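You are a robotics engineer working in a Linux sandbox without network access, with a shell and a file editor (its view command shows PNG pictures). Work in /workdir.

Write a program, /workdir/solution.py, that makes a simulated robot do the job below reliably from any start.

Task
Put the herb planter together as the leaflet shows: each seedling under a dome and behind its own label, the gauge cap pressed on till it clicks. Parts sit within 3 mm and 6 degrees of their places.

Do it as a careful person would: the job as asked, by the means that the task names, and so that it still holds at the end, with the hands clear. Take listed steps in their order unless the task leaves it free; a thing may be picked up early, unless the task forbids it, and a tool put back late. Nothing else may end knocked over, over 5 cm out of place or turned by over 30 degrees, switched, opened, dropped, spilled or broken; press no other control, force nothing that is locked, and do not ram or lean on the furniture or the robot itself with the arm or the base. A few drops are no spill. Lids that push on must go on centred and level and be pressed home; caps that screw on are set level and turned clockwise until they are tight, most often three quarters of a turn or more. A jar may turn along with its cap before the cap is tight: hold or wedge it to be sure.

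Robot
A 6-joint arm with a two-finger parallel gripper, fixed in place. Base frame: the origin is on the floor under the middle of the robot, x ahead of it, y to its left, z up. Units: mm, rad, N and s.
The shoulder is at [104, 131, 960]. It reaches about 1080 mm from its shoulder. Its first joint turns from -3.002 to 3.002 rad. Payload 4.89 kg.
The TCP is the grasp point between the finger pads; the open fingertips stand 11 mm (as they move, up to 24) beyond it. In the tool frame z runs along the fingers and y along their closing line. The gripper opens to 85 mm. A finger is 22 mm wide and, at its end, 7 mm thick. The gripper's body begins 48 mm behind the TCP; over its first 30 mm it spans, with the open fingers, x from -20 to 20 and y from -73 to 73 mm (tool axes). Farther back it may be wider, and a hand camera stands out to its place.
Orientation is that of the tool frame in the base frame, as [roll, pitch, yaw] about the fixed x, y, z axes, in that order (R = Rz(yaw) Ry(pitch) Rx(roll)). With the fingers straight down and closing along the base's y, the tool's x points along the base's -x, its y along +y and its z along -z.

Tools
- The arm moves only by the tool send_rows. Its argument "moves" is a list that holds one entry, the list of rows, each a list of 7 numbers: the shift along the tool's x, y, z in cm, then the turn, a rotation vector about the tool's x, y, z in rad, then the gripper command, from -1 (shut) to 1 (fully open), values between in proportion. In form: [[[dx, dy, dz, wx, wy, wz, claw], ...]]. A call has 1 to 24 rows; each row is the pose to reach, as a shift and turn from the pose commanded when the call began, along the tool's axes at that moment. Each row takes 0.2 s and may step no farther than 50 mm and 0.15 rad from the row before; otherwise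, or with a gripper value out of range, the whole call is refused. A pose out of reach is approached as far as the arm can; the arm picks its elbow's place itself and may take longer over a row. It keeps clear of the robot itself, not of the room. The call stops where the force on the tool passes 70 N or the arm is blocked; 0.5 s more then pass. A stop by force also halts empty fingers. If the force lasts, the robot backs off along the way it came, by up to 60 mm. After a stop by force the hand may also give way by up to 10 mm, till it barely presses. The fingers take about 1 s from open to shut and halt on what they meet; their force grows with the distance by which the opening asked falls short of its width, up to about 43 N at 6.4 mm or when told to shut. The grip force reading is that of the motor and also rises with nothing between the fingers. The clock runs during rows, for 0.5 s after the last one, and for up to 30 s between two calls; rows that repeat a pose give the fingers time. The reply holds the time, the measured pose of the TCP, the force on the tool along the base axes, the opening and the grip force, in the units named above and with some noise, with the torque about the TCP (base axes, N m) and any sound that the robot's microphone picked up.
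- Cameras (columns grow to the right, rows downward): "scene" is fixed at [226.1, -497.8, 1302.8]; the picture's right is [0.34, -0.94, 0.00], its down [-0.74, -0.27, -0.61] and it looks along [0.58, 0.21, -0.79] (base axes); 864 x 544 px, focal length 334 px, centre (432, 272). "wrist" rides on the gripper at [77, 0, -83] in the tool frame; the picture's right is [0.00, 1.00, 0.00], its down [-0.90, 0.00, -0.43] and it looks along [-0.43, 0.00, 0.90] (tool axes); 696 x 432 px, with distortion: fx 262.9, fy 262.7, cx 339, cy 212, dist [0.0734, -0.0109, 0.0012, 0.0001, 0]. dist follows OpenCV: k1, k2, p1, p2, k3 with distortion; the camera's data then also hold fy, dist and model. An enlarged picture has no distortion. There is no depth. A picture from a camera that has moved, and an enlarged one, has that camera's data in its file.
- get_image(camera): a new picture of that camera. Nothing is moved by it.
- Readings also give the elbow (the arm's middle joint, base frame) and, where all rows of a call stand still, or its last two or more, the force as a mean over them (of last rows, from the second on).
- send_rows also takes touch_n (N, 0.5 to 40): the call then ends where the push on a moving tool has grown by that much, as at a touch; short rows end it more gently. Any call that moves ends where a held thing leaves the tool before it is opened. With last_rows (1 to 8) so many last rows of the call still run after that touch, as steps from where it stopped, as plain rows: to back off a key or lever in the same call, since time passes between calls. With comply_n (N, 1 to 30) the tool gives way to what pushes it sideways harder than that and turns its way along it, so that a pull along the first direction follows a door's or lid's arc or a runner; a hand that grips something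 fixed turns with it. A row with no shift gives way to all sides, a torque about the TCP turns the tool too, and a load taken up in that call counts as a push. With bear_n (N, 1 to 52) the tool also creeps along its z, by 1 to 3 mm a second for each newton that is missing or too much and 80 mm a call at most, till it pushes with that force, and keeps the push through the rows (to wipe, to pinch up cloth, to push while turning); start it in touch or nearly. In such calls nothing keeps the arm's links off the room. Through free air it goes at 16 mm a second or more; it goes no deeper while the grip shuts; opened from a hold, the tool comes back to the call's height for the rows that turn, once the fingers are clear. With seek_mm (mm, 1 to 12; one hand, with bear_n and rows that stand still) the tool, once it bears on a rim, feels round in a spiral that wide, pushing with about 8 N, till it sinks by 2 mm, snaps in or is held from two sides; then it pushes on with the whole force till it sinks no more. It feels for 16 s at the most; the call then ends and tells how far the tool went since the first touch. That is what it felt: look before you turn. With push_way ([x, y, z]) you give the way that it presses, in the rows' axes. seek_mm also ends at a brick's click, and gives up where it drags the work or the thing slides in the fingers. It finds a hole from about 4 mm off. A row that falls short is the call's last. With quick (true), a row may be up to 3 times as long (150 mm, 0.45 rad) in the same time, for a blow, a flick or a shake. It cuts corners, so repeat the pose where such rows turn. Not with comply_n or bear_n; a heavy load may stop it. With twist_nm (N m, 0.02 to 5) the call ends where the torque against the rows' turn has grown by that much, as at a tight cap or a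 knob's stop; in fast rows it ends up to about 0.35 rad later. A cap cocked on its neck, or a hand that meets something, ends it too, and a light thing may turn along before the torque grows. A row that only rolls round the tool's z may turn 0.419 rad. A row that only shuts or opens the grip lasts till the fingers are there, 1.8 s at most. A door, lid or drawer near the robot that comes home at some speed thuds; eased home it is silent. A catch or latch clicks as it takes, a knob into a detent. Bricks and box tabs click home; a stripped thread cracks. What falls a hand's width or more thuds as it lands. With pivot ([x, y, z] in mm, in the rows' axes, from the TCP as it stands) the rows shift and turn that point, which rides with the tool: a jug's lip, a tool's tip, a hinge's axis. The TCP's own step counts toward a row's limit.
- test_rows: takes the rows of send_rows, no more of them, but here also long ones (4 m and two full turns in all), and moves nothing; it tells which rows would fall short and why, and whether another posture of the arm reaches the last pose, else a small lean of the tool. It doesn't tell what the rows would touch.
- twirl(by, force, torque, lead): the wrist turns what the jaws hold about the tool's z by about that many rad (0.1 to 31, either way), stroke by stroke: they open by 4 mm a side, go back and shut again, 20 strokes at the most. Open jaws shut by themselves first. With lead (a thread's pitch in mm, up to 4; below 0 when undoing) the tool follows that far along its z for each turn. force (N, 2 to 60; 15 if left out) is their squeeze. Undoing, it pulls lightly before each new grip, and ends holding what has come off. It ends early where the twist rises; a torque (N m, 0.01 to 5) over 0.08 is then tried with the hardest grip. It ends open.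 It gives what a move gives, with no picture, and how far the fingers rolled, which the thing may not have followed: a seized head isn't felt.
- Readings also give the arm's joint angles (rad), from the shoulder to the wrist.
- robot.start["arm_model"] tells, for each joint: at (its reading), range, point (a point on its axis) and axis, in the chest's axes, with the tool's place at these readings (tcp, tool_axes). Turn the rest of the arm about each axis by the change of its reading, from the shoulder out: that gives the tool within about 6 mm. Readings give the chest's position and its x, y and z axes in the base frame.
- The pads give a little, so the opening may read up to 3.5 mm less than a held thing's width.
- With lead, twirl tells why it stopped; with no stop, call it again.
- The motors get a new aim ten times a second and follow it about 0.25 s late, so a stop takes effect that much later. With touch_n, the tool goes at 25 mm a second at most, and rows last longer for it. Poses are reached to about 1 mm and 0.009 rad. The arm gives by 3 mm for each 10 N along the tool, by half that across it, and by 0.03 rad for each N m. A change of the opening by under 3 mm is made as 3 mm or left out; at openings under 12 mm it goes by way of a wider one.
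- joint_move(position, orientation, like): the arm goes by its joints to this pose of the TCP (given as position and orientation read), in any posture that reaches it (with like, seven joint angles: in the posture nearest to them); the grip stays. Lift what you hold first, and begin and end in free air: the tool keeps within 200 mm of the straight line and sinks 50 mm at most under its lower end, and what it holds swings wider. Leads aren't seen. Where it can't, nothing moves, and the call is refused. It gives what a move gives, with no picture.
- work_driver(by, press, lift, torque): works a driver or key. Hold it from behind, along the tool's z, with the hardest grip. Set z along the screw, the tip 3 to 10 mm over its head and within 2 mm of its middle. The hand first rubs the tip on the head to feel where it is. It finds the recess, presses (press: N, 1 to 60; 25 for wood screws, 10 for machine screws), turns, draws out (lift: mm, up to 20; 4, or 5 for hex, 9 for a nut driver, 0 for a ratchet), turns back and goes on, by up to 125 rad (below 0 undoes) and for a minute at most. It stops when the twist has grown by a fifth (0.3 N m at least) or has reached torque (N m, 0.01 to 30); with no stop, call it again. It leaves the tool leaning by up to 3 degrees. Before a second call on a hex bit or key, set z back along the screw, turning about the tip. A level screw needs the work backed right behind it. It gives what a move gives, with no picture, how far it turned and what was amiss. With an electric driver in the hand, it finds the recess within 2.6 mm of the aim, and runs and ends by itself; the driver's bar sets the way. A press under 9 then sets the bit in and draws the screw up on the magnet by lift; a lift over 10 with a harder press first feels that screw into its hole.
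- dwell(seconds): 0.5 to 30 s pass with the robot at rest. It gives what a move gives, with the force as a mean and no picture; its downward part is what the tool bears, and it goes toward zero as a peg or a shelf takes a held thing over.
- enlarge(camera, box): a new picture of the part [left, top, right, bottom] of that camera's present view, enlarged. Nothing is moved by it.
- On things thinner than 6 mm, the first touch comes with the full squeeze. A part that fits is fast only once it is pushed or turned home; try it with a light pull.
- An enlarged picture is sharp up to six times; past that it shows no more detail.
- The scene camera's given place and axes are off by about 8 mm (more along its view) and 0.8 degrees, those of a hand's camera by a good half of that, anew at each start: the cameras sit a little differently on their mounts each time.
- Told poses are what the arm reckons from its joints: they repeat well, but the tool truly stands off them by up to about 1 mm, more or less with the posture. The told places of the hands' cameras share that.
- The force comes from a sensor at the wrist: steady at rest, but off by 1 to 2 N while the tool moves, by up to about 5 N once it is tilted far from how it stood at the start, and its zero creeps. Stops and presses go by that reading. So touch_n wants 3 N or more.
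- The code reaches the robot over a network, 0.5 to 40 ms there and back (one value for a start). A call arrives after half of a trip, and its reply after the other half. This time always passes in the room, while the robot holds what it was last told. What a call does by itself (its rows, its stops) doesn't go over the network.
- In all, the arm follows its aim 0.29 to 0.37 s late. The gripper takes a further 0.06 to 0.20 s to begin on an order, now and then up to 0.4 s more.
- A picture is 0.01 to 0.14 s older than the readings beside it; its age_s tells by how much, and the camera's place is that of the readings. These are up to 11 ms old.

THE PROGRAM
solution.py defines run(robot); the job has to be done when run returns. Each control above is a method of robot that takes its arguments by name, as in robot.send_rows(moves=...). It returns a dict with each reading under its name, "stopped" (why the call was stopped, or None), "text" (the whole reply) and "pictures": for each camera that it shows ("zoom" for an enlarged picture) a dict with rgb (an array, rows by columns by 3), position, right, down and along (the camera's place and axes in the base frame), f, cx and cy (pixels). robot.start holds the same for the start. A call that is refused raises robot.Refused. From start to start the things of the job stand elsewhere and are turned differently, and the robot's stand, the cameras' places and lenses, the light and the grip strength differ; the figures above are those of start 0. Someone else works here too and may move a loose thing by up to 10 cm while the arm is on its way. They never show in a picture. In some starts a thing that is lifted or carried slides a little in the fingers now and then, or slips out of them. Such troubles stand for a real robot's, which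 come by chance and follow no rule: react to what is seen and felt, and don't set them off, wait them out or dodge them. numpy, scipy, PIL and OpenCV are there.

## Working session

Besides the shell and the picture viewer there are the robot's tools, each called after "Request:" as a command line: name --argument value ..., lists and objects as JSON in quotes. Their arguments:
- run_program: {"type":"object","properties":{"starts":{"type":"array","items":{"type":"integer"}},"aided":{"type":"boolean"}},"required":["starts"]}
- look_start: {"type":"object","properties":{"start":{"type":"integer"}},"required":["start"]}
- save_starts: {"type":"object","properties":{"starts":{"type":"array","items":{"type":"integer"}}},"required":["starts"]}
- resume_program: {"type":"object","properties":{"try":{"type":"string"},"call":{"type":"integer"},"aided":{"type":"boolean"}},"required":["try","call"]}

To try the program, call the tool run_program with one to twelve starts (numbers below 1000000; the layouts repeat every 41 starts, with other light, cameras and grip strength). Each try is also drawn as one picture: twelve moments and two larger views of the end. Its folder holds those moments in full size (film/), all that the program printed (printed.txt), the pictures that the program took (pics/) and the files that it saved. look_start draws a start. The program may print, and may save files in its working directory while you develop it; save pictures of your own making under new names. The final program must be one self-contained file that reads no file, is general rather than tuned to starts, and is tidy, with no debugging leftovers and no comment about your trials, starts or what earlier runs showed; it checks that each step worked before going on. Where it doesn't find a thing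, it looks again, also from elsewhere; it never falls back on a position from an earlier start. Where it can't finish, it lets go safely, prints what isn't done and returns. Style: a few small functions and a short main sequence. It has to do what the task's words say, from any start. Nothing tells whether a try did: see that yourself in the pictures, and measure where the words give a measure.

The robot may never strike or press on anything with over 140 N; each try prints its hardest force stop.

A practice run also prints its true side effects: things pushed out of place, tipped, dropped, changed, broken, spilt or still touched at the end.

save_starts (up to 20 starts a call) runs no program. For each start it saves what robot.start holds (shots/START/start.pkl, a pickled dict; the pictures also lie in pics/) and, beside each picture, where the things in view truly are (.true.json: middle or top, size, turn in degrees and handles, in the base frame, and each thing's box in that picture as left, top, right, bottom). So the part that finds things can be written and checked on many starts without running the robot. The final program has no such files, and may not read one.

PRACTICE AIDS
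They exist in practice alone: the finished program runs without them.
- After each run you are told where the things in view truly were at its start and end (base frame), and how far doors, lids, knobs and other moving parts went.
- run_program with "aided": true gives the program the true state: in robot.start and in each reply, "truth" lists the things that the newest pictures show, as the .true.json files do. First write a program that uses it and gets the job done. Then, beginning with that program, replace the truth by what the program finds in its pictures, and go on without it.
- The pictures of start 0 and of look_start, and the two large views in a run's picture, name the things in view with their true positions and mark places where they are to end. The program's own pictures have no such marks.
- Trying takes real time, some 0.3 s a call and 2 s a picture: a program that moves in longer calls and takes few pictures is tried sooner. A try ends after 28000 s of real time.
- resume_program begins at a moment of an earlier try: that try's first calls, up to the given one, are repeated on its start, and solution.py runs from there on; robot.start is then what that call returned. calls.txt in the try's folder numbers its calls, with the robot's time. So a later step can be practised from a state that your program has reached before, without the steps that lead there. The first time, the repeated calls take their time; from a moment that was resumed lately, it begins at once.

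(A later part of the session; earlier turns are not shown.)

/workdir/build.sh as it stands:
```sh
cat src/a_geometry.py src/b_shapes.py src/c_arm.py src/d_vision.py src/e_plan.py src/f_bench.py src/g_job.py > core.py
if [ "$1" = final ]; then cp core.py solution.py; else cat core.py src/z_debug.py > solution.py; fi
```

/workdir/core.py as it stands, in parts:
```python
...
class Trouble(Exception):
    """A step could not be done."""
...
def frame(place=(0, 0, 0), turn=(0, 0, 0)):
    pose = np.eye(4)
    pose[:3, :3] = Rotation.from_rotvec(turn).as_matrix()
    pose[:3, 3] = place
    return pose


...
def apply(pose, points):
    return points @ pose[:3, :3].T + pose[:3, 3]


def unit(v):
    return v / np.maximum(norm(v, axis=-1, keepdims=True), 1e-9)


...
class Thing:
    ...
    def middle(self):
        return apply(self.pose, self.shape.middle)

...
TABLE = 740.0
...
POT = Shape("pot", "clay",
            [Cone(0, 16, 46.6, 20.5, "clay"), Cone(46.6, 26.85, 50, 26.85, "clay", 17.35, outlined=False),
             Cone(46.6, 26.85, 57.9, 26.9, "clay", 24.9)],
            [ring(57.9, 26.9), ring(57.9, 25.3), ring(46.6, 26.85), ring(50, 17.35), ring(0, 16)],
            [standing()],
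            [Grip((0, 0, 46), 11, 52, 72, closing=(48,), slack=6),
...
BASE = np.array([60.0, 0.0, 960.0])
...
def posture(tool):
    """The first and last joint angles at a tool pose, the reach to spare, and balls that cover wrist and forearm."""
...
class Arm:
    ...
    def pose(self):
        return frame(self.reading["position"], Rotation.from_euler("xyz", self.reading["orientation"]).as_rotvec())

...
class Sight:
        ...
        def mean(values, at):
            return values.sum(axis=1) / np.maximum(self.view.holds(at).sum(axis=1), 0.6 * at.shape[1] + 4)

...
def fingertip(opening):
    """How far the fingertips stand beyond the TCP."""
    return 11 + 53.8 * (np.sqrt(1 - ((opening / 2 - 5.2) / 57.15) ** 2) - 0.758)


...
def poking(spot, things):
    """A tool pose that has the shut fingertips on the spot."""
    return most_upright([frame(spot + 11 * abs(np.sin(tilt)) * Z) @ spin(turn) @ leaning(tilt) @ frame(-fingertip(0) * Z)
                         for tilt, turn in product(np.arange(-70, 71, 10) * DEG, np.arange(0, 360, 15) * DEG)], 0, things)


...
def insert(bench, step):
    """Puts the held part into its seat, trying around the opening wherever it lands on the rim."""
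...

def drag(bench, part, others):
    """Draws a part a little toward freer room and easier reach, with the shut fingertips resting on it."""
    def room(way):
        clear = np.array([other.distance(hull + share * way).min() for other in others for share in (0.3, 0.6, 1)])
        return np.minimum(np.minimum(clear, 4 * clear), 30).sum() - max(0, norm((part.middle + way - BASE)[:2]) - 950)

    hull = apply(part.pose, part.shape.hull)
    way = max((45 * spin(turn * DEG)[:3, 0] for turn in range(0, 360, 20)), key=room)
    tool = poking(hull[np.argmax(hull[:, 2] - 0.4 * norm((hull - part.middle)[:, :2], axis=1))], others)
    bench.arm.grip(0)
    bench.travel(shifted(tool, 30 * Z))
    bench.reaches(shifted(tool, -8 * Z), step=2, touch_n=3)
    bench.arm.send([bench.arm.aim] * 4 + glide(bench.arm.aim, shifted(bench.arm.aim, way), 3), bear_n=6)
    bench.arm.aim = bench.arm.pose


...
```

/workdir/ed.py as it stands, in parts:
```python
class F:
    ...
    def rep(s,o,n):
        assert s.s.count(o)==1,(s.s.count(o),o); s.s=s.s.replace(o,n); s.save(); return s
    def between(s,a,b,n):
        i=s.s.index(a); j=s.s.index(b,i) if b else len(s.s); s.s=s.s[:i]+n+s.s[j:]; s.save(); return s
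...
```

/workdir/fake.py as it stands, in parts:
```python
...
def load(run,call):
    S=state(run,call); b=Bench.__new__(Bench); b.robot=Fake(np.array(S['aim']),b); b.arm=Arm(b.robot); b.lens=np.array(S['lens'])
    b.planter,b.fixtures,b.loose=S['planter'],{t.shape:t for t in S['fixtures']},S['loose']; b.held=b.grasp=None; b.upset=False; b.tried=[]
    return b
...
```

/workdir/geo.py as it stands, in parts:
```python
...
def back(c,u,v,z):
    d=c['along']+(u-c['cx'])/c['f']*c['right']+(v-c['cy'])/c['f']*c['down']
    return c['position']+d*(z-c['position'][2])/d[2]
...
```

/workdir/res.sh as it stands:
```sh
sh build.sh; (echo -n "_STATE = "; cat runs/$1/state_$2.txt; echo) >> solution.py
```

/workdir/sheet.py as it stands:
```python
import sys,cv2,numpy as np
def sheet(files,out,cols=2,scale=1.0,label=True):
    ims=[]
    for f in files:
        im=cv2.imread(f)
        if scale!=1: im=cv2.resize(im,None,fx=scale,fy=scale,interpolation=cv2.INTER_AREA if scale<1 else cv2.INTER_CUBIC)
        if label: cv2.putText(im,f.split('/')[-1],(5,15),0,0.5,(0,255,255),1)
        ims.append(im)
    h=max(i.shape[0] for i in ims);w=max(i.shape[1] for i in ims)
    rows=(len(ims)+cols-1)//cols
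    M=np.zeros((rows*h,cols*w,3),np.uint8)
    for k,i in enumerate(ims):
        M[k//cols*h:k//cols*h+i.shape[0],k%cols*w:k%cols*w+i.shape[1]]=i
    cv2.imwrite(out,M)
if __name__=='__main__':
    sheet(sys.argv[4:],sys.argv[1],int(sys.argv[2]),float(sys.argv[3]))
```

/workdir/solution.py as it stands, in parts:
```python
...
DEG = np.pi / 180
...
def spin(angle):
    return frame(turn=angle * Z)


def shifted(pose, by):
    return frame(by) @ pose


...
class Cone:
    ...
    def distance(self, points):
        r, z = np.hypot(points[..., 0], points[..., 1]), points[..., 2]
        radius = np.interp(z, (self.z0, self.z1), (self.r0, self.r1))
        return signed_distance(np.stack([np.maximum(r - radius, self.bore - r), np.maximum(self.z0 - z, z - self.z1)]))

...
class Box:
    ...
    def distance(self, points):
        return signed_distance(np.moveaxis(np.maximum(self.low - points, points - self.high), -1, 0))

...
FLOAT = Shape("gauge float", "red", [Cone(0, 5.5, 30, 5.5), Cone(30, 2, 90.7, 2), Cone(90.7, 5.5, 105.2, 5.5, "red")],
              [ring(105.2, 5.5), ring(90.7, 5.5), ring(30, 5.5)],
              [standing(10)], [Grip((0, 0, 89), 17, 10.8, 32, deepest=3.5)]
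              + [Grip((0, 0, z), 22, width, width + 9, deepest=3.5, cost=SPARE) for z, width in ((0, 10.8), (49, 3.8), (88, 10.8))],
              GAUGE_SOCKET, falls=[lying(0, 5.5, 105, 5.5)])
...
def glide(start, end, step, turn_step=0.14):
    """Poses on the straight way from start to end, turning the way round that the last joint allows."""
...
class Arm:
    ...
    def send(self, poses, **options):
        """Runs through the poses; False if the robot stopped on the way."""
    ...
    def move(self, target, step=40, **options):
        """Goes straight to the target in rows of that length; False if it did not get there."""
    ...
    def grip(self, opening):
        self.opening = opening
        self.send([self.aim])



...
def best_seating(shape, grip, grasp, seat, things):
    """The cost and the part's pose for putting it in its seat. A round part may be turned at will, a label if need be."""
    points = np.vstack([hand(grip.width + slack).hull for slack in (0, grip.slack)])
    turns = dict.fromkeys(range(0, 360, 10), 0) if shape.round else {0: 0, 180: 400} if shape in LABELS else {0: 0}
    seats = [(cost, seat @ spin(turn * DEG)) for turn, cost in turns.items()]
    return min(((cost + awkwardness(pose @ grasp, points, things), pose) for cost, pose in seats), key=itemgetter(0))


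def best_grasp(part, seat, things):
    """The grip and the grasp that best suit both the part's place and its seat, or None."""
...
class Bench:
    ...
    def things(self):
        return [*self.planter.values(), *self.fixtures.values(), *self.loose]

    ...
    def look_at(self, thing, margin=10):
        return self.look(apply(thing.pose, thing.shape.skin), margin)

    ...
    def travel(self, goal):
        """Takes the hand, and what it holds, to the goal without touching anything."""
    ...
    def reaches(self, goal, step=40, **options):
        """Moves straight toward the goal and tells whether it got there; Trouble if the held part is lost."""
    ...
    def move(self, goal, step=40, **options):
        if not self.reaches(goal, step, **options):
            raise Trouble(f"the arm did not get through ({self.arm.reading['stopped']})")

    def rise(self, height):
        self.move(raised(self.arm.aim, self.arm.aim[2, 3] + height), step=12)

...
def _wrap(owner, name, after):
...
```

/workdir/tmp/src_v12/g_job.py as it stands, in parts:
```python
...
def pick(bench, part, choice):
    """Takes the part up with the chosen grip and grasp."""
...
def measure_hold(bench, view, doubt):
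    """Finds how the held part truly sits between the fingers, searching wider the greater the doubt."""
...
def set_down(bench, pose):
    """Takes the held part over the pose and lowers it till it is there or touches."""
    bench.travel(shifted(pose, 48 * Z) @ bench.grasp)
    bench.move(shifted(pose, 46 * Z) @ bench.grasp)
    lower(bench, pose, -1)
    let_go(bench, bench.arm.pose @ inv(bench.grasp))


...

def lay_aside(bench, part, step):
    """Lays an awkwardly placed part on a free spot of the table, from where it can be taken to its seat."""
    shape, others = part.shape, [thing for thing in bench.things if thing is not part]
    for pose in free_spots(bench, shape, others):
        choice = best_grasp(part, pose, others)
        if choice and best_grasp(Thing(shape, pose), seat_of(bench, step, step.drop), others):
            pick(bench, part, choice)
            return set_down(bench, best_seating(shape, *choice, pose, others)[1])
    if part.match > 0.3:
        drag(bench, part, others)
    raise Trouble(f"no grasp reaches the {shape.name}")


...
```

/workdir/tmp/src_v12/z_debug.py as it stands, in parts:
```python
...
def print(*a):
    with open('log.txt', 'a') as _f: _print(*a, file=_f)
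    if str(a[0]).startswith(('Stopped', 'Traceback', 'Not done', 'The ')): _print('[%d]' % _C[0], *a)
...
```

```bash
cd /workdir && grep "track.*FAIL" runs/0[2-6]*/log.txt | awk -F'runs/' '{print $2}' | sed 's/\/log.txt://; s/moved.*#/#/' | grep -v "tilt [1-9][0-9]" | cut -c1-150 | head -70; ls runs | wc -l; ls runs | sed 's/.*start//' | sort -u | wc -l
```

```text
038_start0   track purple basil seedling [752.1 -66.8 745. ]  #2 FAIL 
042_start1   track deck [ 507.1 -234.6  740. ] -132.74 #2 FAIL ERR [-16.9  15.4] 0.0 tilt 0
042_start7   track basil seedling [ 640.2 -254.8  761. ]  #24 FAIL ERR [-136.9    3.3] 16.0 tilt 0
042_start7   track chive seedling [ 539.8 -355.7  761. ]  #36 FAIL ERR [-54.3 -46.6] -0.0 tilt 0
042_start7   track pot [ 490.8 -406.   757. ]  #39 FAIL ERR [-53.2 -47.1] 0.0 tilt 0
046_start4   track pot [1042.1 -336.9  740. ]  #17 FAIL ERR [-84.7  -6.9] -0.0 tilt 0
048_start14   track purple basil seedling [ 664.9 -377.4  761. ]  #44 FAIL ERR [-1.1  1.7] 0.0 tilt 0
048_start16   track gauge tube [ 567.  -476.4  746. ]  #69 FAIL ERR [0.1 1.7] -0.0 tilt 0
053_start61   track deck [ 197.8 -683.6  807.9] -45.16 #21 FAIL ERR [-364.3 -422.7] 67.9 tilt 0
053_start62   track dome [ 519.4 -461.1  740. ]  #53 FAIL ERR [ 9.5 14.9] 0.0 tilt 0
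054_start60   track dome [ 408.1 -419.8  740. ]  #52 FAIL ERR [-46.9  39.2] 0.0 tilt 0
055_start18   track deck [ 740.1 -283.1  798. ] -134.96 #37 FAIL ERR [52.1 52.9] -0.0 tilt 4
055_start18   track dome [ 821.6 -220.7  807. ]  #90 FAIL ERR [0.6 1.3] 11.0 tilt 0
055_start18   track deck [ 739.1 -283.1  798. ] -134.70 #102 FAIL ERR [48.1 48.9] -0.0 tilt 3
055_start18   track deck [ 739.5 -282.7  798. ] -134.87 #109 FAIL ERR [48.5 49.3] -0.0 tilt 3
055_start19   track pot [808.4 -67.5 740. ]  #12 FAIL ERR [-44.5 -49.5] 0.0 tilt 0
055_start21   track pot [ 771.2 -342.7  757. ]  #77 FAIL ERR [0.3 0.4] -0.0 tilt 0
055_start23   track pot [ 870.6 -313.2  739.7]  #10 FAIL ERR [21.8 58.9] -0.3 tilt 0
055_start24   track pot [1052.  -180.4  739.6]  #27 FAIL ERR [ 82.9 -22.4] -0.4 tilt 1
055_start25   track trough [ 596.2 -354.3  740. ] -134.91 #4 FAIL 
055_start25   track dome [ 329.4 -550.7  740.1]  #90 FAIL ERR [-58.6 -20.7] 0.1 tilt 0
055_start26   track pot [ 882.8 -172.1  740. ]  #7 FAIL ERR [84.  10.9] 0.0 tilt 0
059_start69   track gauge tube [ 633.2 -403.3  746. ]  #53 FAIL ERR [-4.6  3.6] -0.0 tilt 0
059_start69   track gauge tube [ 633.3 -403.1  746. ]  #58 FAIL ERR [-4.6  3.8] -0.0 tilt 0
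063_start1   track pot [ 961.3 -139.5  740.1]  #23 FAIL ERR [-48.7 -63.4] 0.1 tilt 0
063_start14   track pot [ 788.8 -134.7  740. ]  #12 FAIL ERR [ 76.9 -21.7] 0.0 tilt 0
063_start2   track chive seedling [ 719.3 -394.8  761. ]  #56 FAIL ERR [-51.8 -47.7] 0.0 tilt 0
063_start2   track chive seedling [ 719.5 -394.9  761. ]  #63 FAIL ERR [-51.5 -48.8] 0.0 tilt 0
063_start69   track gauge tube [ 636.  -407.5  746. ]  #49 FAIL ERR [-0.9 -0.5] -0.0 tilt 0
063_start90   track pot [893.2 -90.6 740. ]  #17 FAIL ERR [ 28.4 -73.6] 0.0 tilt 0
069_start136   track pot [1038.5 -289.8  740. ]  #12 FAIL ERR [-86.4  19.2] 0.0 tilt 0
069_start139   track deck [ 597.9 -206.5  740. ] -139.07 #3 FAIL ERR [-61.1 -64.5] 0.0 tilt 0
069_start152   track pot [ 807.6 -401.9  740. ]  #7 FAIL ERR [51.8 56.1] 0.0 tilt 1
164
65
```

```bash
cd /workdir && ls shots | head -50 | tr '\n' ' '; python - <<'E'
import json,glob,numpy as np
rng=np.random.default_rng(0)
R={}
for s in range(31):
    seen={}
    for f in glob.glob(f'shots/{s}/**/*.true.json',recursive=True):
        d=json.load(open(f)); d=d if isinstance(d,list) else d.get('things',d)
        for o in d:
            c=o.get('centre') or o.get('middle')
            if c: seen[(o['name'],tuple(np.round(c)))]=c
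    for (n,_),c in seen.items(): R.setdefault(n,[]).append((s,np.array(c[:2])-(60,0)))
for n,l in R.items():
    r=np.array([np.hypot(*c) for s,c in l])
    if r.max()>940 and 'leaflet' not in n:
        a=rng.uniform(0,2*np.pi,4000); d=rng.uniform(60,100,4000)
        m=np.array([np.hypot(c[0]+d*np.cos(a),c[1]+d*np.sin(a)) for s,c in l])
        print(n,len(l),np.sort(r)[-10:].round(), [(t,round(float((m>t).mean()),4)) for t in (1090,1105,1117,1130,1160)])
E
```

```text
0 1 10 11 12 13 14 15 16 17 18 19 2 20 21 22 23 24 25 26 27 28 29 3 30 4 5 6 7 8 9 planter pot 93 [1004. 1008. 1013. 1020. 1024. 1034. 1054. 1054. 1058. 1059.] [(1090, 0.0246), (1105, 0.0155), (1117, 0.01), (1130, 0.0048), (1160, 0.0)]
basil seedling 31 [ 919.  921.  928.  943.  944.  948.  950.  964.  971. 1003.] [(1090, 0.0012), (1105, 0.0), (1117, 0.0), (1130, 0.0), (1160, 0.0)]
purple basil seedling 31 [889. 893. 896. 899. 912. 922. 923. 925. 928. 949.] [(1090, 0.0), (1105, 0.0), (1117, 0.0), (1130, 0.0), (1160, 0.0)]
chive seedling 31 [ 952.  957.  965.  967.  976.  988.  994. 1009. 1022. 1060.] [(1090, 0.0199), (1105, 0.0123), (1117, 0.008), (1130, 0.0046), (1160, 0.0)]
```

```bash
cd /workdir && python - <<'E'
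from ed import F
f=F('g_job')
f.rep('''def drag(bench, part, others):
''','''def fingertips_on(part, others):
    """A tool pose that has the shut fingertips on top of the part, or as far over its near edge as they reach."""
    hull, inward = apply(part.pose, part.shape.hull), unit((BASE - part.middle) * (1, 1, 0))
    top = hull[np.argmax(hull[:, 2] - 0.4 * norm((hull - part.middle)[:, :2], axis=1))]
    for spot in top, *(np.append(part.middle[:2], top[2]) + inset * inward for inset in range(0, 28, 2)):
        with suppress(Trouble):
            return poking(spot, others)
    raise Trouble(f"the {part.shape.name} is out of reach")


def drag(bench, part, others):
''')
f.rep('''    tool = poking(hull[np.argmax(hull[:, 2] - 0.4 * norm((hull - part.middle)[:, :2], axis=1))], others)
''','''    tool = fingertips_on(part, others)
''')
E
cat ed.py; sh res.sh 069_start136 117; cat > tmp/r2.py <<'E'
import sys; sys.path.insert(0,'/workdir')
from core import *
import time
out=unit(np.array([1065.3,-309.3,0]))
for r in 1095,1109,1117:
    p=Thing(POT,frame(BASE*(1,1,0)+r*out+TABLE*Z)); t=time.time()
    tool=fingertips_on(p,[]); tip=apply(tool,np.array([[x,0,fingertip(0)] for x in (-11,11)]))
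    print(r,time.time()-t,(tip-p.pose[:3,3])@out,tip[:,2],tool[:3,2],posture(tool).spare)
E
python tmp/r2.py
```

```text
class F:
    def __init__(s,n): s.n='/workdir/src/'+n+'.py'; s.s=open(s.n).read()
    def rep(s,o,n):
        assert s.s.count(o)==1,(s.s.count(o),o); s.s=s.s.replace(o,n); s.save(); return s
    def between(s,a,b,n):
        i=s.s.index(a); j=s.s.index(b,i) if b else len(s.s); s.s=s.s[:i]+n+s.s[j:]; s.save(); return s
    def save(s): open(s.n,'w').write(s.s)
1095 0.1548147201538086 [ 5.61908576 -5.37854114] [816.95255888 797.9       ] [ 0.8365163  -0.22414387 -0.5       ] 6.041396315152269
1109 0.6738724708557129 [ -8.38091424 -19.37854113] [816.95255888 797.9       ] [ 0.8365163  -0.22414387 -0.5       ] 6.041397632430403
1117 0.8933074474334717 [-16.38091423 -27.37854113] [816.95255888 797.9       ] [ 0.8365163  -0.22414387 -0.5       ] 6.041398370320849
```

Request:
resume_program --try "069_start136" --call 117 --aided true

```text
start 136: the program ran to its end; ended at 766 s after 220 calls; force stops 0; side effects: none; picture: runs/070_start136/film.png
truly, at the start (base frame, mm): planter deck middle [606.0, -295.0, 750.0], turned -137.0 degrees; planter pot middle [1064.0, -25.0, 769.0], turned -63.0 degrees; basil seedling middle [901.0, -183.0, 791.0], turned -128.0 degrees; basil label middle [438.0, -722.0, 774.0], turned -129.0 degrees; seedling dome middle [528.0, -511.0, 777.0], turned -159.0 degrees; planter pot middle [1038.0, -289.0, 769.0], turned 131.0 degrees; purple basil seedling middle [857.0, -240.0, 791.0], turned -128.0 degrees; purple basil label middle [532.0, -605.0, 774.0], turned -129.0 degrees; seedling dome middle [462.0, -572.0, 777.0], turned -120.0 degrees; planter pot middle [770.0, -133.0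, 769.0], turned 57.0 degrees; chive seedling middle [946.0, -127.0, 794.0], turned -128.0 degrees; chive label middle [485.0, -664.0, 774.0], turned -129.0 degrees; seedling dome middle [373.0, -508.0, 777.0], turned -132.0 degrees; gauge tube middle [553.0, -668.0, 794.0], turned -129.0 degrees; gauge float middle [503.0, -730.0, 803.0], turned -129.0 degrees; gauge cap middle [403.0, -429.0, 752.0], turned 127.0 degrees
truly, at the end (base frame, mm): planter deck middle [703.0, -392.0, 808.0], turned -135.0 degrees; planter pot middle [1064.0, -25.0, 769.0], turned -63.0 degrees; basil seedling middle [901.0, -183.0, 791.0], turned -128.0 degrees; basil label middle [438.0, -722.0, 774.0], turned -129.0 degrees; seedling dome middle [528.0, -511.0, 777.0], turned -159.0 degrees; planter pot middle [1134.0, -311.0, 769.0], turned 130.0 degrees; purple basil seedling middle [857.0, -240.0, 791.0], turned -128.0 degrees; purple basil label middle [532.0, -605.0, 774.0], turned -129.0 degrees; seedling dome middle [462.0, -572.0, 777.0], turned -120.0 degrees; chive seedling middle [946.0, -127.0, 794.0], turned -128.0 degrees; chive label middle [485.0, -664.0, 774.0], turned -129.0 degrees; seedling dome middle [373.0, -508.0, 777.0], turned -132.0 degrees; gauge tube middle [553.0, -668.0, 794.0], turned -129.0 degrees; gauge float middle [503.0, -730.0, 803.0], turned -129.0 degrees; gauge cap middle [403.0, -429.0, 752.0], turned 127.0 degrees; seedling holder middle [901.0, -183.0, 754.0], turned -128.0 degrees
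[130] Stopped short, as no grasp reaches the pot.
[172] Stopped short, as the pot is out of reach.
[213] Stopped short, as the pot is out of reach.
[254] Stopped short, as the pot is out of reach.
[295] Stopped short, as the pot is out of reach.
[336] Stopped short, as the pot is out of reach.
[337] Not done: middle pot, right pot, basil seedling, purple basil seedling, chive seedling, gauge tube, gauge float, gauge cap, left dome, middle dome, right dome, basil label, purple basil label, chive label, the cap's click.
```

```bash
cd /workdir && head -14 runs/070_start136/log.txt | cut -c1-400; sed -n '118,132p' runs/070_start136/calls.txt | cut -c1-250
```

```text
PLACE middle pot call 117 t 222.9
      TILTED gauge cap [403.0, -429.0, 752.0] 94 127.0 [734.0, 770.0]
   examine pot [1125.4 -309.4  769. ] m0.82 -> [1125.5 -309.4  769. ] tilt 0 m0.81 #1 14s ERR [ 0.5 -0.4] 0.0 tilt 0
  TURN ABOUT pot
  DRAG pot ok [1125.5 -309.4  769. ] -> [1069.5 -289.6  794. ] [ 0.7 -0.2 -0.6] [-0.4, -0.8, 0.7] call 130
Stopped short, as no grasp reaches the pot.
   strays pot call 156 30s [1134. -310.  768.]/0.72 [1132. -311.  769.]/0.71 [1163. -303.  762.]/0.24 [1088. -301.  827.]/0.00 [1075. -321.  844.]/0.00 [1184.   -6.  817.]/0.00
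   examine pot [1133.3 -310.3  769. ] m0.73 -> [1134.2 -311.4  769. ] tilt 0 m0.82 #2 33s ERR [ 0.2 -0.4] 0.0 tilt 0
survey 99s mount [1.7 4.7 7.1] [ 4.8  0.  -5.9] wb [ 98.7  99.6 101.7]
  > gauge tube [ 554.4 -667.8  794. ] 0.0  0.67
  > pot [1063.4  -24.9  769. ] 0.0  0.68
  > chive seedling [ 945.  -126.2  792. ] 0.0  0.60
  > basil seedling [ 900.9 -183.1  789. ] 0.0  0.55
  > purple basil seedling [ 856.8 -239.8  789. ] 0.0  0.55
118 224.3 s send_rows
119 224.3 s enlarge
120 226.3 s send_rows
121 226.3 s enlarge
122 227.6 s send_rows
123 227.6 s enlarge
124 229.5 s send_rows
125 229.6 s enlarge
126 248.7 s send_rows
127 250.8 s send_rows
128 252.0 s send_rows
129 256.7 s send_rows
130 261.3 s send_rows
131 265.2 s send_rows
132 269.9 s send_rows
```

```bash
cd /workdir && cp tmp/src_v12/g_job.py src/g_job.py && python - <<'E'
from ed import F
f=F('g_job')
f.between('def drag(bench, part, others):','def lay_aside','''def roomier_way(part, others, length):
    """The shift of that length that takes a part toward freer room and easier reach."""
    def room(way):
        clear = np.array([other.distance(hull + share * way).min() for other in others for share in (0.3, 0.6, 1)])
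        return np.minimum(np.minimum(clear, 4 * clear), 30).sum() - max(0, norm((part.middle + way - BASE)[:2]) - 950)

    hull = apply(part.pose, part.shape.hull)
    return max((length * spin(turn * DEG)[:3, 0] for turn in range(0, 360, 20)), key=room)


def drag(bench, part, others):
    """Draws a part a little way with the shut fingertips resting on it."""
    hull, way = apply(part.pose, part.shape.hull), roomier_way(part, others, 45)
    tool = poking(hull[np.argmax(hull[:, 2] - 0.4 * norm((hull - part.middle)[:, :2], axis=1))], others)
    bench.arm.grip(0)
    bench.travel(shifted(tool, 30 * Z))
    bench.reaches(shifted(tool, -8 * Z), step=2, touch_n=3)
    bench.arm.send([bench.arm.aim] * 4 + glide(bench.arm.aim, shifted(bench.arm.aim, way), 3), bear_n=6)
    bench.arm.aim = bench.arm.pose


def fish(bench, pot, rod, others):
    """Draws a pot that stands beyond reach closer by dipping a rod into it, and puts the rod back."""
    outward = unit((pot.middle - BASE) * (1, 1, 0))
    dipped = frame(pot.middle + 6 * outward + 3 * Z, 35 * DEG * np.cross(outward, Z))
    pick(bench, rod, best_grasp(rod, dipped, others))
    tool = best_seating(rod.shape, bench.grip, bench.grasp, dipped, bench.things)[1] @ bench.grasp
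    way = roomier_way(pot, bench.things[:0] + [thing for thing in others if thing is not rod], 80)
    bench.travel(shifted(tool, 50 * Z))
    bench.move(tool, step=4, touch_n=4)
    bench.move(shifted(tool, way), step=4, touch_n=6)
    bench.rise(50)
    measure_hold(bench, bench.look_at(rod), 1)
    set_down(bench, bench.origin)


''')
f.rep('''    if part.match > 0.3:
        drag(bench, part, others)
''','''    rods = [thing for thing in bench.loose if thing.shape is FLOAT]
    if shape is POT and part.upright and norm((part.middle - BASE)[:2]) > 1080 and rods:
        fish(bench, part, rods[0], others)
    elif part.match > 0.3:
        drag(bench, part, others)
''')
f.rep("roomier_way(pot, bench.things[:0] + [thing for thing in others if thing is not rod], 80)","roomier_way(pot, others, 80)")
E
sh res.sh 069_start136 117; cat >> solution.py <<'E'
def _stop(st, x, bench, step):
    if st is None and step.name == 'right pot': raise SystemError('enough')
_wrap(globals(), 'place', _stop)
E
```

```text
(no output)
```

Request:
resume_program --try "069_start136" --call 117 --aided true

```text
start 136: the program ran to its end; ended at 421 s after 93 calls; force stops 0; side effects: none; picture: runs/071_start136/film.png
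truly, at the start (base frame, mm): planter deck middle [606.0, -295.0, 750.0], turned -137.0 degrees; planter pot middle [1064.0, -25.0, 769.0], turned -63.0 degrees; basil seedling middle [901.0, -183.0, 791.0], turned -128.0 degrees; basil label middle [438.0, -722.0, 774.0], turned -129.0 degrees; seedling dome middle [528.0, -511.0, 777.0], turned -159.0 degrees; planter pot middle [1038.0, -289.0, 769.0], turned 131.0 degrees; purple basil seedling middle [857.0, -240.0, 791.0], turned -128.0 degrees; purple basil label middle [532.0, -605.0, 774.0], turned -129.0 degrees; seedling dome middle [462.0, -572.0, 777.0], turned -120.0 degrees; planter pot middle [770.0, -133.0, 769.0], turned 57.0 degrees; chive seedling middle [946.0, -127.0, 794.0], turned -128.0 degrees; chive label middle [485.0, -664.0, 774.0], turned -129.0 degrees; seedling dome middle [373.0, -508.0, 777.0], turned -132.0 degrees; gauge tube middle [553.0, -668.0, 794.0], turned -129.0 degrees; gauge float middle [503.0, -730.0, 803.0], turned -129.0 degrees; gauge cap middle [403.0, -429.0, 752.0], turned 127.0 degrees
truly, at the end (base frame, mm): planter deck middle [703.0, -392.0, 808.0], turned -135.0 degrees; planter pot middle [1064.0, -25.0, 769.0], turned -63.0 degrees; basil seedling middle [901.0, -183.0, 791.0], turned -128.0 degrees; basil label middle [437.0, -722.0, 774.0], turned -129.0 degrees; seedling dome middle [528.0, -511.0, 777.0], turned -159.0 degrees; planter pot middle [735.0, -379.0, 786.0], turned 70.0 degrees; purple basil seedling middle [857.0, -240.0, 791.0], turned -128.0 degrees; purple basil label middle [532.0, -605.0, 774.0], turned -129.0 degrees; seedling dome middle [462.0, -572.0, 777.0], turned -120.0 degrees; planter pot middle [785.0, -329.0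, 786.0], turned 74.0 degrees; chive seedling middle [946.0, -127.0, 794.0], turned -128.0 degrees; chive label middle [485.0, -664.0, 774.0], turned -129.0 degrees; seedling dome middle [373.0, -508.0, 777.0], turned -132.0 degrees; gauge tube middle [553.0, -668.0, 794.0], turned -129.0 degrees; gauge float middle [502.0, -729.0, 803.0], turned -127.0 degrees; gauge cap middle [403.0, -429.0, 752.0], turned 127.0 degrees
[149] Stopped short, as no grasp reaches the pot.
[210] Traceback ~~~~^^^^^^^^^^^^^^^
  File "solution.py", line 1554, in run
    assemble(bench)
    ~~~~~~~~^^^^^^^
  File "solution.py", line 1539, in assemble
    place(bench, step)
    ~~~~~^^^^^^^^^^^^^
  File "solution.py", line 1587, in new
    pre = after(None, None, *a, **k); t0 = time.time()
  File "solution.py", line 1735, in _stop
    if st is None and step.name == 'right pot': raise SystemError('enough')
                                                ^^^^^^^^^^^^^^^^^^^^^^^^^^^
SystemError: enough
```

```bash
cd /workdir && grep -v '^  >' runs/071_start136/log.txt | head -30 | cut -c1-220; ls runs/071_start136 | head -30
```

```text
PLACE middle pot call 117 t 222.9
      TILTED gauge cap [403.0, -429.0, 752.0] 94 127.0 [734.0, 770.0]
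   examine pot [1125.4 -309.4  769. ] m0.82 -> [1125.4 -309.3  769. ] tilt 0 m0.82 #1 16s ERR [ 0.4 -0.3] 0.0 tilt 0
  TURN ABOUT pot
   track gauge float [ 503.3 -730.4  750. ]  moved [-1.2  0.7  0. ] m0.67 #2  ERR [ 0.3 -0.4] 0.0 tilt 0
   track gauge float [ 503.2 -729.9  750. ]  moved [-0.1  0.5  0. ] m0.66 #3  ERR [0.2 0.1] 0.0 tilt 0
   tilt -10 roll 0.04 w 11.3 f 45.1
      TILTED planter pot [1106.0, -303.0, 762.0] 77 92.0 [720.0, 805.0]
      TILTED gauge float [1027.0, -275.0, 866.0] 35 -83.0 [818.0, 914.0]
   hold foot(tool)  [0. 0. 0.] turn [ 0.  0. -0.] m0.00 w 11.3 #4  ERR [ 0.6 -0.5] 4.5 tilt 35
Stopped short, as no grasp reaches the pot.
   strays pot call 174 43s [1106. -302.  762.]/0.69 [1106. -302.  762.]/0.69 [1049. -299.  807.]/0.00 [1031. -290.  832.]/0.00 [1028. -282.  850.]/0.00 [1106. -302.  762.]/0.69
   examine pot [1106.  -301.8  762.2] m0.69 -> [1106.4 -302.9  761.8] tilt 77 m0.74 #5 29s ERR [0.4 0.1] 35.2 tilt 77
survey 101s mount [1.7 4.7 7.1] [ 4.8  0.  -5.9] wb [ 98.7  99.6 101.7]
PLACE middle pot call 182 t 360.4
   examine pot [1106.4 -302.9  761.8] m0.74 -> [1106.1 -303.   761.7] tilt 77 m0.75 #6 21s ERR [0.1 0. ] 35.2 tilt 77
   track pot [1132.4 -312.3  755.2]  moved [-0.1  0.5  0. ] m0.73 #7  ERR [-0.1  0.4] 35.2 tilt 77
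   track pot [1132.7 -313.   755.2]  moved [ 0.3 -0.8  0. ] m0.79 #8  ERR [ 0.3 -0.2] 35.2 tilt 77
   tilt 35 roll 0.01 w 52.4 f 19.2
  INSERT call 199
   hold foot(tool)  [-2.2  0.4  1.5] turn [-0.1 -0.5 -0.2] m0.60 w 52.4 #9  ERR [0.6 0.2] -0.9 tilt 1
   track deck [ 703.6 -392.4  798. ] -134.89 moved [0.2 0.7 0. ] m0.78 #10  ERR [ 0.6 -0.4] 0.0 tilt 0
   in at [-0.8  0.3  2.3] seat [ 736.1 -379.6  757. ] [0.7, 2.0, 0.3]
   track pot [ 735.3 -379.6  757. ]  moved [-0.8  0.   0. ] m0.75 #11  ERR [ 0.3 -0.5] 0.0 tilt 0
Traceback ~~~~^^^^^^^^^^^^^^^
  File "solution.py", line 1554, in run
    assemble(bench)
    ~~~~~~~~^^^^^^^
  File "solution.py", line 1539, in assemble
    place(bench, step)
calls.txt
d001_exam_pot.jpg
d002_gauge_float.jpg
d003_gauge_float.jpg
d004_held.jpg
d005_exam_pot.jpg
d006_exam_pot.jpg
d007_pot.jpg
d008_pot.jpg
d009_held.jpg
d010_deck.jpg
d011_pot.jpg
film
film.png
log.txt
pics
printed.txt
solution.py
state_117.txt
state_174.txt
state_182.txt
```

View /workdir/runs/071_start136/film.png

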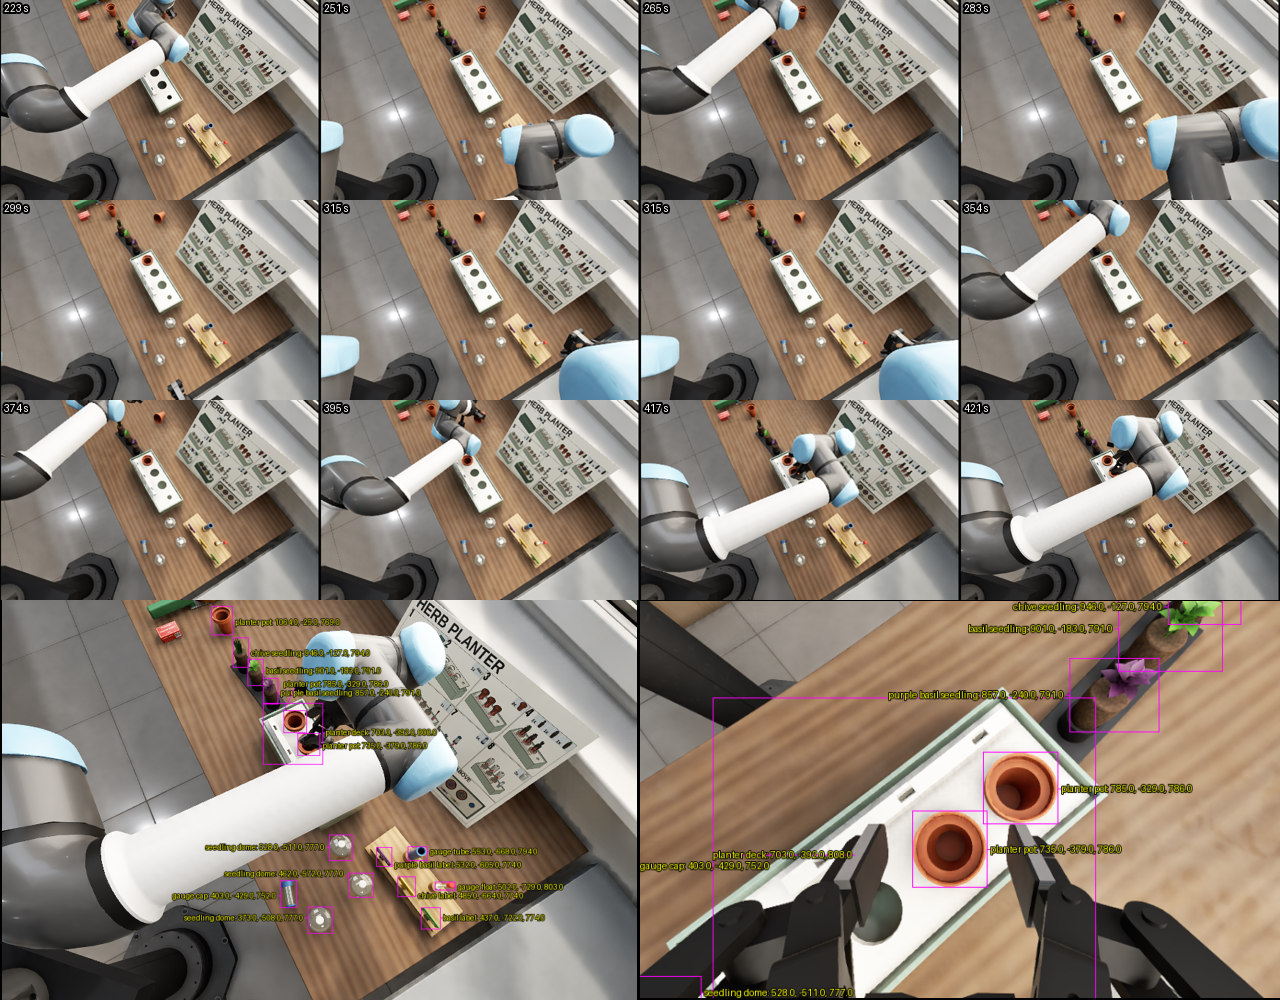

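```bash
cd /workdir && python - <<'E'
from ed import F
f=F('g_job')
f.between('def fish(bench','def lay_aside','''def fish(bench, pot, rod, others):
    """Draws a pot that stands beyond reach closer by dipping a rod into it, and puts the rod back."""
    outward, way = unit((pot.middle - BASE) * (1, 1, 0)), roomier_way(pot, others, 90)
    dipped = frame(pot.pose[:3, 3] + 8 * outward + 14 * Z, 26 * DEG * np.cross(outward, Z))
    pick(bench, rod, best_grasp(rod, dipped, others))
    tool = best_seating(rod.shape, bench.grip, bench.grasp, dipped, bench.things)[1] @ bench.grasp
    bench.travel(shifted(tool, 65 * dipped[:3, 2]))
    for shift in 0 * way, way, way + 65 * dipped[:3, 2]:
        bench.reaches(shifted(tool, shift), step=4, touch_n=6)
    set_down(bench, bench.origin)


''')
E
sh res.sh 069_start136 117; cat >> solution.py <<'E'
def _stop(st, x, bench, step):
    if st is None and step.name == 'right pot': raise SystemError('enough')
_wrap(globals(), 'place', _stop)
E
```

```text
(no output)
```

Request:
resume_program --try "069_start136" --call 117 --aided true

```text
start 136: the program ran to its end; ended at 422 s after 92 calls; force stops 0; side effects: none; picture: runs/072_start136/film.png
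truly, at the start (base frame, mm): planter deck middle [606.0, -295.0, 750.0], turned -137.0 degrees; planter pot middle [1064.0, -25.0, 769.0], turned -63.0 degrees; basil seedling middle [901.0, -183.0, 791.0], turned -128.0 degrees; basil label middle [438.0, -722.0, 774.0], turned -129.0 degrees; seedling dome middle [528.0, -511.0, 777.0], turned -159.0 degrees; planter pot middle [1038.0, -289.0, 769.0], turned 131.0 degrees; purple basil seedling middle [857.0, -240.0, 791.0], turned -128.0 degrees; purple basil label middle [532.0, -605.0, 774.0], turned -129.0 degrees; seedling dome middle [462.0, -572.0, 777.0], turned -120.0 degrees; planter pot middle [770.0, -133.0, 769.0], turned 57.0 degrees; chive seedling middle [946.0, -127.0, 794.0], turned -128.0 degrees; chive label middle [485.0, -664.0, 774.0], turned -129.0 degrees; seedling dome middle [373.0, -508.0, 777.0], turned -132.0 degrees; gauge tube middle [553.0, -668.0, 794.0], turned -129.0 degrees; gauge float middle [503.0, -730.0, 803.0], turned -129.0 degrees; gauge cap middle [403.0, -429.0, 752.0], turned 127.0 degrees
truly, at the end (base frame, mm): planter deck middle [703.0, -392.0, 808.0], turned -135.0 degrees; planter pot middle [1064.0, -25.0, 769.0], turned -63.0 degrees; basil seedling middle [901.0, -183.0, 791.0], turned -128.0 degrees; basil label middle [438.0, -722.0, 774.0], turned -129.0 degrees; seedling dome middle [528.0, -511.0, 777.0], turned -159.0 degrees; planter pot middle [735.0, -381.0, 786.0], turned -127.0 degrees; purple basil seedling middle [857.0, -240.0, 791.0], turned -128.0 degrees; purple basil label middle [532.0, -605.0, 774.0], turned -129.0 degrees; seedling dome middle [462.0, -572.0, 777.0], turned -120.0 degrees; planter pot middle [785.0, -329.0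, 786.0], turned 74.0 degrees; chive seedling middle [946.0, -127.0, 794.0], turned -128.0 degrees; chive label middle [485.0, -664.0, 774.0], turned -129.0 degrees; seedling dome middle [373.0, -508.0, 777.0], turned -132.0 degrees; gauge tube middle [553.0, -668.0, 794.0], turned -129.0 degrees; gauge float middle [503.0, -730.0, 803.0], turned -128.0 degrees; gauge cap middle [403.0, -429.0, 752.0], turned 127.0 degrees
[148] Stopped short, as no grasp reaches the pot.
[209] Traceback ~~~~^^^^^^^^^^^^^^^
  File "solution.py", line 1551, in run
    assemble(bench)
    ~~~~~~~~^^^^^^^
  File "solution.py", line 1536, in assemble
    place(bench, step)
    ~~~~~^^^^^^^^^^^^^
  File "solution.py", line 1584, in new
    pre = after(None, None, *a, **k); t0 = time.time()
  File "solution.py", line 1732, in _stop
    if st is None and step.name == 'right pot': raise SystemError('enough')
                                                ^^^^^^^^^^^^^^^^^^^^^^^^^^^
SystemError: enough
```

```bash
cd /workdir && grep -v '^  >' runs/072_start136/log.txt | head -24 | cut -c1-220
```

```text
PLACE middle pot call 117 t 222.9
      TILTED gauge cap [403.0, -429.0, 752.0] 94 127.0 [734.0, 770.0]
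   examine pot [1125.4 -309.4  769. ] m0.82 -> [1125.3 -309.2  769. ] tilt 0 m0.82 #1 16s ERR [ 0.3 -0.2] 0.0 tilt 0
  TURN ABOUT pot
   track gauge float [ 503.3 -730.3  750. ]  moved [-1.2  0.8  0. ] m0.64 #2  ERR [ 0.3 -0.3] 0.0 tilt 0
   track gauge float [ 503.1 -729.9  750. ]  moved [-0.2  0.4  0. ] m0.64 #3  ERR [0.1 0.1] 0.0 tilt 0
   tilt -25 roll 0.04 w 11.3 f 44.9
Stopped short, as no grasp reaches the pot.
   strays pot call 173 43s [1043. -280.  767.]/0.72 [1044. -279.  767.]/0.72 [1057. -282.  768.]/0.53 [1020. -282.  823.]/0.00 [1007. -265.  832.]/0.00 [ 720. -858.  826.]/0.02
   examine pot [1043.6 -279.4  767.2] m0.72 -> [1043.3 -280.1  769. ] tilt 0 m0.75 #4 29s ERR [ 0.3 -0.1] 0.0 tilt 0
survey 102s mount [1.7 4.7 7.1] [ 4.8  0.  -5.9] wb [ 98.7  99.6 101.7]
PLACE middle pot call 181 t 365.2
   examine pot [1043.3 -280.1  769. ] m0.75 -> [1043.5 -280.   769. ] tilt 0 m0.76 #5 20s ERR [ 0.5 -0. ] 0.0 tilt 0
   track pot [1043.7 -280.1  740. ]  moved [ 0.1 -0.1  0. ] m0.74 #6  ERR [ 0.6 -0.1] 0.0 tilt 0
   track pot [1043.6 -280.2  740. ]  moved [-0.1 -0.1  0. ] m0.75 #7  ERR [ 0.6 -0.2] 0.0 tilt 0
   tilt -30 roll -0.06 w 51.5 f 19.5
  INSERT call 198
   hold foot(tool)  [ 0.5 -1.2  2.9] turn [ 0.2  0.3 -0.3] m0.65 w 51.5 #8  ERR [0.9 2.3] -0.2 tilt 1
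   track deck [ 703.3 -391.8  798. ] -134.79 moved [-0.1  1.3  0. ] m0.58 #9  ERR [0.3 0.2] 0.0 tilt 0
   in at [0.3 0.4 1.8] seat [ 735.8 -379.   757. ] [0.6, 1.5, 0.5]
   track pot [ 735.8 -381.2  757. ]  moved [ 0.1 -2.2  0. ] m0.77 #10  ERR [ 0.8 -0.1] 0.0 tilt 0
Traceback ~~~~^^^^^^^^^^^^^^^
  File "solution.py", line 1551, in run
    assemble(bench)
```

```bash
cd /workdir && sed -n '/PLACE basil seedling/,/PLACE purple basil seedling/p' runs/069_start147/log.txt | grep -v '^  >' | cut -c1-200 | head -60; echo ======; sed -n '/PLACE chive label/,$p' runs/069_start134/log.txt | grep -v '^  >' | cut -c1-200 | head -50
```

```text
PLACE basil seedling call 119 t 225.3
   track basil seedling [ 893.1 -375.5  745. ]  moved [-0.3 -1.5  0. ] m0.47 #21  ERR [1.  1.5] 0.0 tilt 0
   track basil seedling [ 893.1 -375.7  745. ]  moved [-0.  -0.2  0. ] m0.41 #22  ERR [1.  1.4] 0.0 tilt 0
   tilt -5 roll -0.23 w 31.5 f 2.2
  INSERT call 134
   hold foot(tool) [17.  2.] [0. 0. 0.] turn [0. 0. 0.] m0.41 w 31.5 #23 FAIL ERR [-0.5  0.9] 0.3 tilt 0
   TROUBLE the basil seedling is not seen in the fingers
Stopped short, as the basil seedling is not seen in the fingers.
   strays basil seedling call 172 75s [ 894. -376.  787.]/0.51 [ 908. -405.  778.]/0.16 [ 897. -386.  756.]/0.10 [ 904. -396.  787.]/0.21 [ 898. -388.  745.]/0.00 [914.  67. 829.]/0.00
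   examine basil seedling [ 893.3 -374.9  789. ] m0.52 -> [ 893.1 -375.1  789.5] tilt 1 m0.56 #24 29s ERR [0.1 0.9] 0.5 tilt 0
survey 152s mount [ 2.7 -4.8  5. ] [-8.2  6.7 -4.6] wb [100.3  99.5 100.2]
PLACE basil seedling call 180 t 340.0
   examine basil seedling [ 893.1 -375.1  789.5] m0.56 -> [ 893.1 -375.2  789. ] tilt 1 m0.56 #25 28s ERR [0.1 0.8] 0.0 tilt 0
   track basil seedling [ 893.1 -375.8  745. ]  moved [0.  0.1 0. ] m0.52 #26  ERR [0.1 0.9] 0.0 tilt 0
   track basil seedling [ 893.  -375.8  745. ]  moved [-0.1  0.   0. ] m0.47 #27  ERR [-0.   0.9] 0.0 tilt 0
   tilt -5 roll -0.25 w 31.2 f 2.8
  INSERT call 201
   hold foot(tool) [18.  3.] [0. 0. 0.] turn [-0. -0. -0.] m0.47 w 31.2 #28 FAIL ERR [0.1 0.9] 0.5 tilt 1
   TROUBLE the basil seedling is not seen in the fingers
Stopped short, as the basil seedling is not seen in the fingers.
   strays basil seedling call 239 70s [ 894. -375.  789.]/0.48 [ 894. -373.  784.]/0.37 [ 845. -374.  829.]/0.06 [ 943. -419.  779.]/0.18 [ 849. -485.  754.]/0.11 [ 947. -374.  766.]/0.00
   examine basil seedling [ 893.8 -374.7  788.9] m0.48 -> [ 893.2 -375.1  788.4] tilt 1 m0.58 #29 30s ERR [0.2 0.9] -0.6 tilt 0
survey 142s mount [ 2.7 -4.8  5. ] [-8.2  6.7 -4.6] wb [100.3  99.5 100.2]
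PLACE basil seedling call 247 t 472.1
   examine basil seedling [ 893.2 -375.1  788.4] m0.58 -> [ 893.2 -375.1  789.1] tilt 1 m0.57 #30 21s ERR [0.2 0.9] 0.1 tilt 0
   track basil seedling [ 892.9 -375.6  745.1]  moved [-0.3  0.3  0. ] m0.47 #31  ERR [-0.1  1.2] 0.1 tilt 0
   track basil seedling [ 893.3 -375.7  745.1]  moved [ 0.4 -0.1  0. ] m0.46 #32  ERR [0.2 1.1] 0.1 tilt 0
   tilt -5 roll -0.30 w 31.9 f 2.3
  INSERT call 268
   hold foot(tool) [24.  2.] [0. 0. 0.] turn [0. 0. 0.] m0.46 w 31.9 #33  ERR [-0.1  1. ] 0.2 tilt 0
   track pot [ 714.1 -397.9  757. ]  moved [0.  0.3 0. ] m0.85 #34  ERR [1.2 1.2] 0.0 tilt 0
   in at [-0.  -0.1 11. ] seat [ 714.1 -397.9  761. ] [-0.4, 0.2, 0.7]
   track basil seedling [ 714.3 -397.2  761. ]  moved [0.2 0.6 0. ] m0.66 #35  ERR [0.2 1.9] 0.0 tilt 0
PLACE purple basil seedling call 278 t 525.9
======
PLACE chive label call 369 t 618.7
   track chive label [ 472.2 -654.5  750. ] -138.59 moved [1.6 1.6 0. ] m0.69 #76  ERR [-0.8  0.5] 0.0 tilt 0
   track chive label [ 472.3 -654.2  750. ] -138.52 moved [0.1 0.3 0. ] m0.75 #77  ERR [-0.7  0.8] 0.0 tilt 0
      [379] stop: row 5: the held thing left the tool; the [ 469.3 -657.   853.4] [-0.1, 1.1, -0.4] 0.0
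Stopped short, as the chive label slipped out of the fingers.
   strays chive label call 404 79s [ 472. -658.  772.]/0.50 [ 454. -649.  806.]/0.05 [ 481. -660.  759.]/0.15 [ 441. -642.  831.]/0.00 [ 481. -638.  829.]/0.00 [ 446. -658.  873.]/0.00
   examine chive label [ 471.5 -657.1  774. ] m0.50 -> [ 472.9 -656.4  772.7] tilt 5 m0.44 #78 33s ERR [-0.1 -0.4] -1.3 tilt 6
survey 155s mount [-0.5  1.5  9. ] [-0.3  0.9  8.9] wb [ 99.1  99.3 101.7]
PLACE chive label call 412 t 704.8
   examine chive label [ 472.9 -656.4  772.7] m0.44 -> [ 472.8 -656.2  773.3] tilt 5 m0.42 #79 24s ERR [-0.2 -0.2] -0.6 tilt 6
   track chive label [ 471.4 -654.4  749.4] -137.26 moved [-0.1  0.2  0. ] m0.46 #80  ERR [-0.3  0.1] -0.6 tilt 6
   track chive label [ 470.8 -653.7  749.4] -138.40 moved [-0.6  0.7  0. ] m0.61 #81  ERR [-0.9  0.8] -0.6 tilt 6
   tilt 10 roll 1.18 w 2.9 f 22.9
  INSERT call 429
   hold foot(tool)  [-0.2 -2.2  0.7] turn [0.5 0.2 0.8] m0.71 w 2.9 #82  ERR [-1.6  0.7] -2.6 tilt 0
   track deck [ 666.7 -426.2  798. ] -135.84 moved [ 0.7 -0.5  0. ] m0.48 #83  ERR [-0.3  0.8] 0.0 tilt 0
   in at [-0.3 -0.1 -2.3] seat [ 612.2 -427.5  804. ] [-0.1, 0.1, -0.1]
   track chive label [ 613. -428.  804.] -135.72 moved [ 0.8 -0.5  0. ] m0.54 #84  ERR [-1.  1.] 0.0 tilt 0
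INSPECT call 439
   GAUGE [ 0.4 -0.7 -1.7] tilt 0.2 m0.61 ERR [-1.1  1.3] -0.7 tilt 0 | tube ERR [-0.5  1. ] 0.0 tilt 0 call 447
    left dome [-0.8 -0.6 -0.4] tilt 0.5 0.53 ERR [-0.2  0.1] -0.4 tilt 0
    middle dome [ 0.6  0.2 -0.5] tilt 0.2 0.55 ERR [-0.5  0.5] -0.5 tilt 0
    right dome [ 0.7 -0.4 -0.7] tilt 0.2 0.53 ERR [-1.1  0.8] -0.7 tilt 0
    basil label [-0.3 -0.2 -0.3] tilt 0.2 0.55 ERR [0.3 0.4] -0.3 tilt 0
    purple basil label [-0.6  0.1 -0.4] tilt 0.5 0.56 ERR [0.3 0.9] -0.4 tilt 0
    chive label [-0.6  0.5 -0.1] tilt 0.7 0.43 ERR [-0.8  1.2] -0.1 tilt 0
The planter is put together.
```

```bash
cd /workdir && python sheet.py tmp/s.png 2 0.6 runs/069_start147/d023_held.jpg runs/069_start147/d028_held.jpg runs/069_start147/d033_held.jpg runs/069_start147/d022_*.jpg; grep -h "hold foot(tool) \[ *-\?[0-9]*\. " runs/06[39]*/log.txt | sed 's/.*tool) //' | cut -d']' -f1 | tr -d '[' | awk '{print $1+$2, $1, $2}' | sort -n | head -30
```

```text
-19 -19. 0.
-7 -7. 0.
-5 -5. 0.
-3 -3. 0.
0 -5. 5.
0 0. 0.
19 17. 2.
21 18. 3.
25 25. 0.
26 24. 2.
30 30. 0.
46 24. 22.
48 41. 7.
50 31. 19.
51 37. 14.
51 40. 11.
53 53. 0.
54 23. 31.
57 27. 30.
57 37. 20.
59 34. 25.
66 26. 40.
66 39. 27.
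68 21. 47.
68 30. 38.
68 30. 38.
70 25. 45.
70 31. 39.
70 43. 27.
71 36. 35.
```

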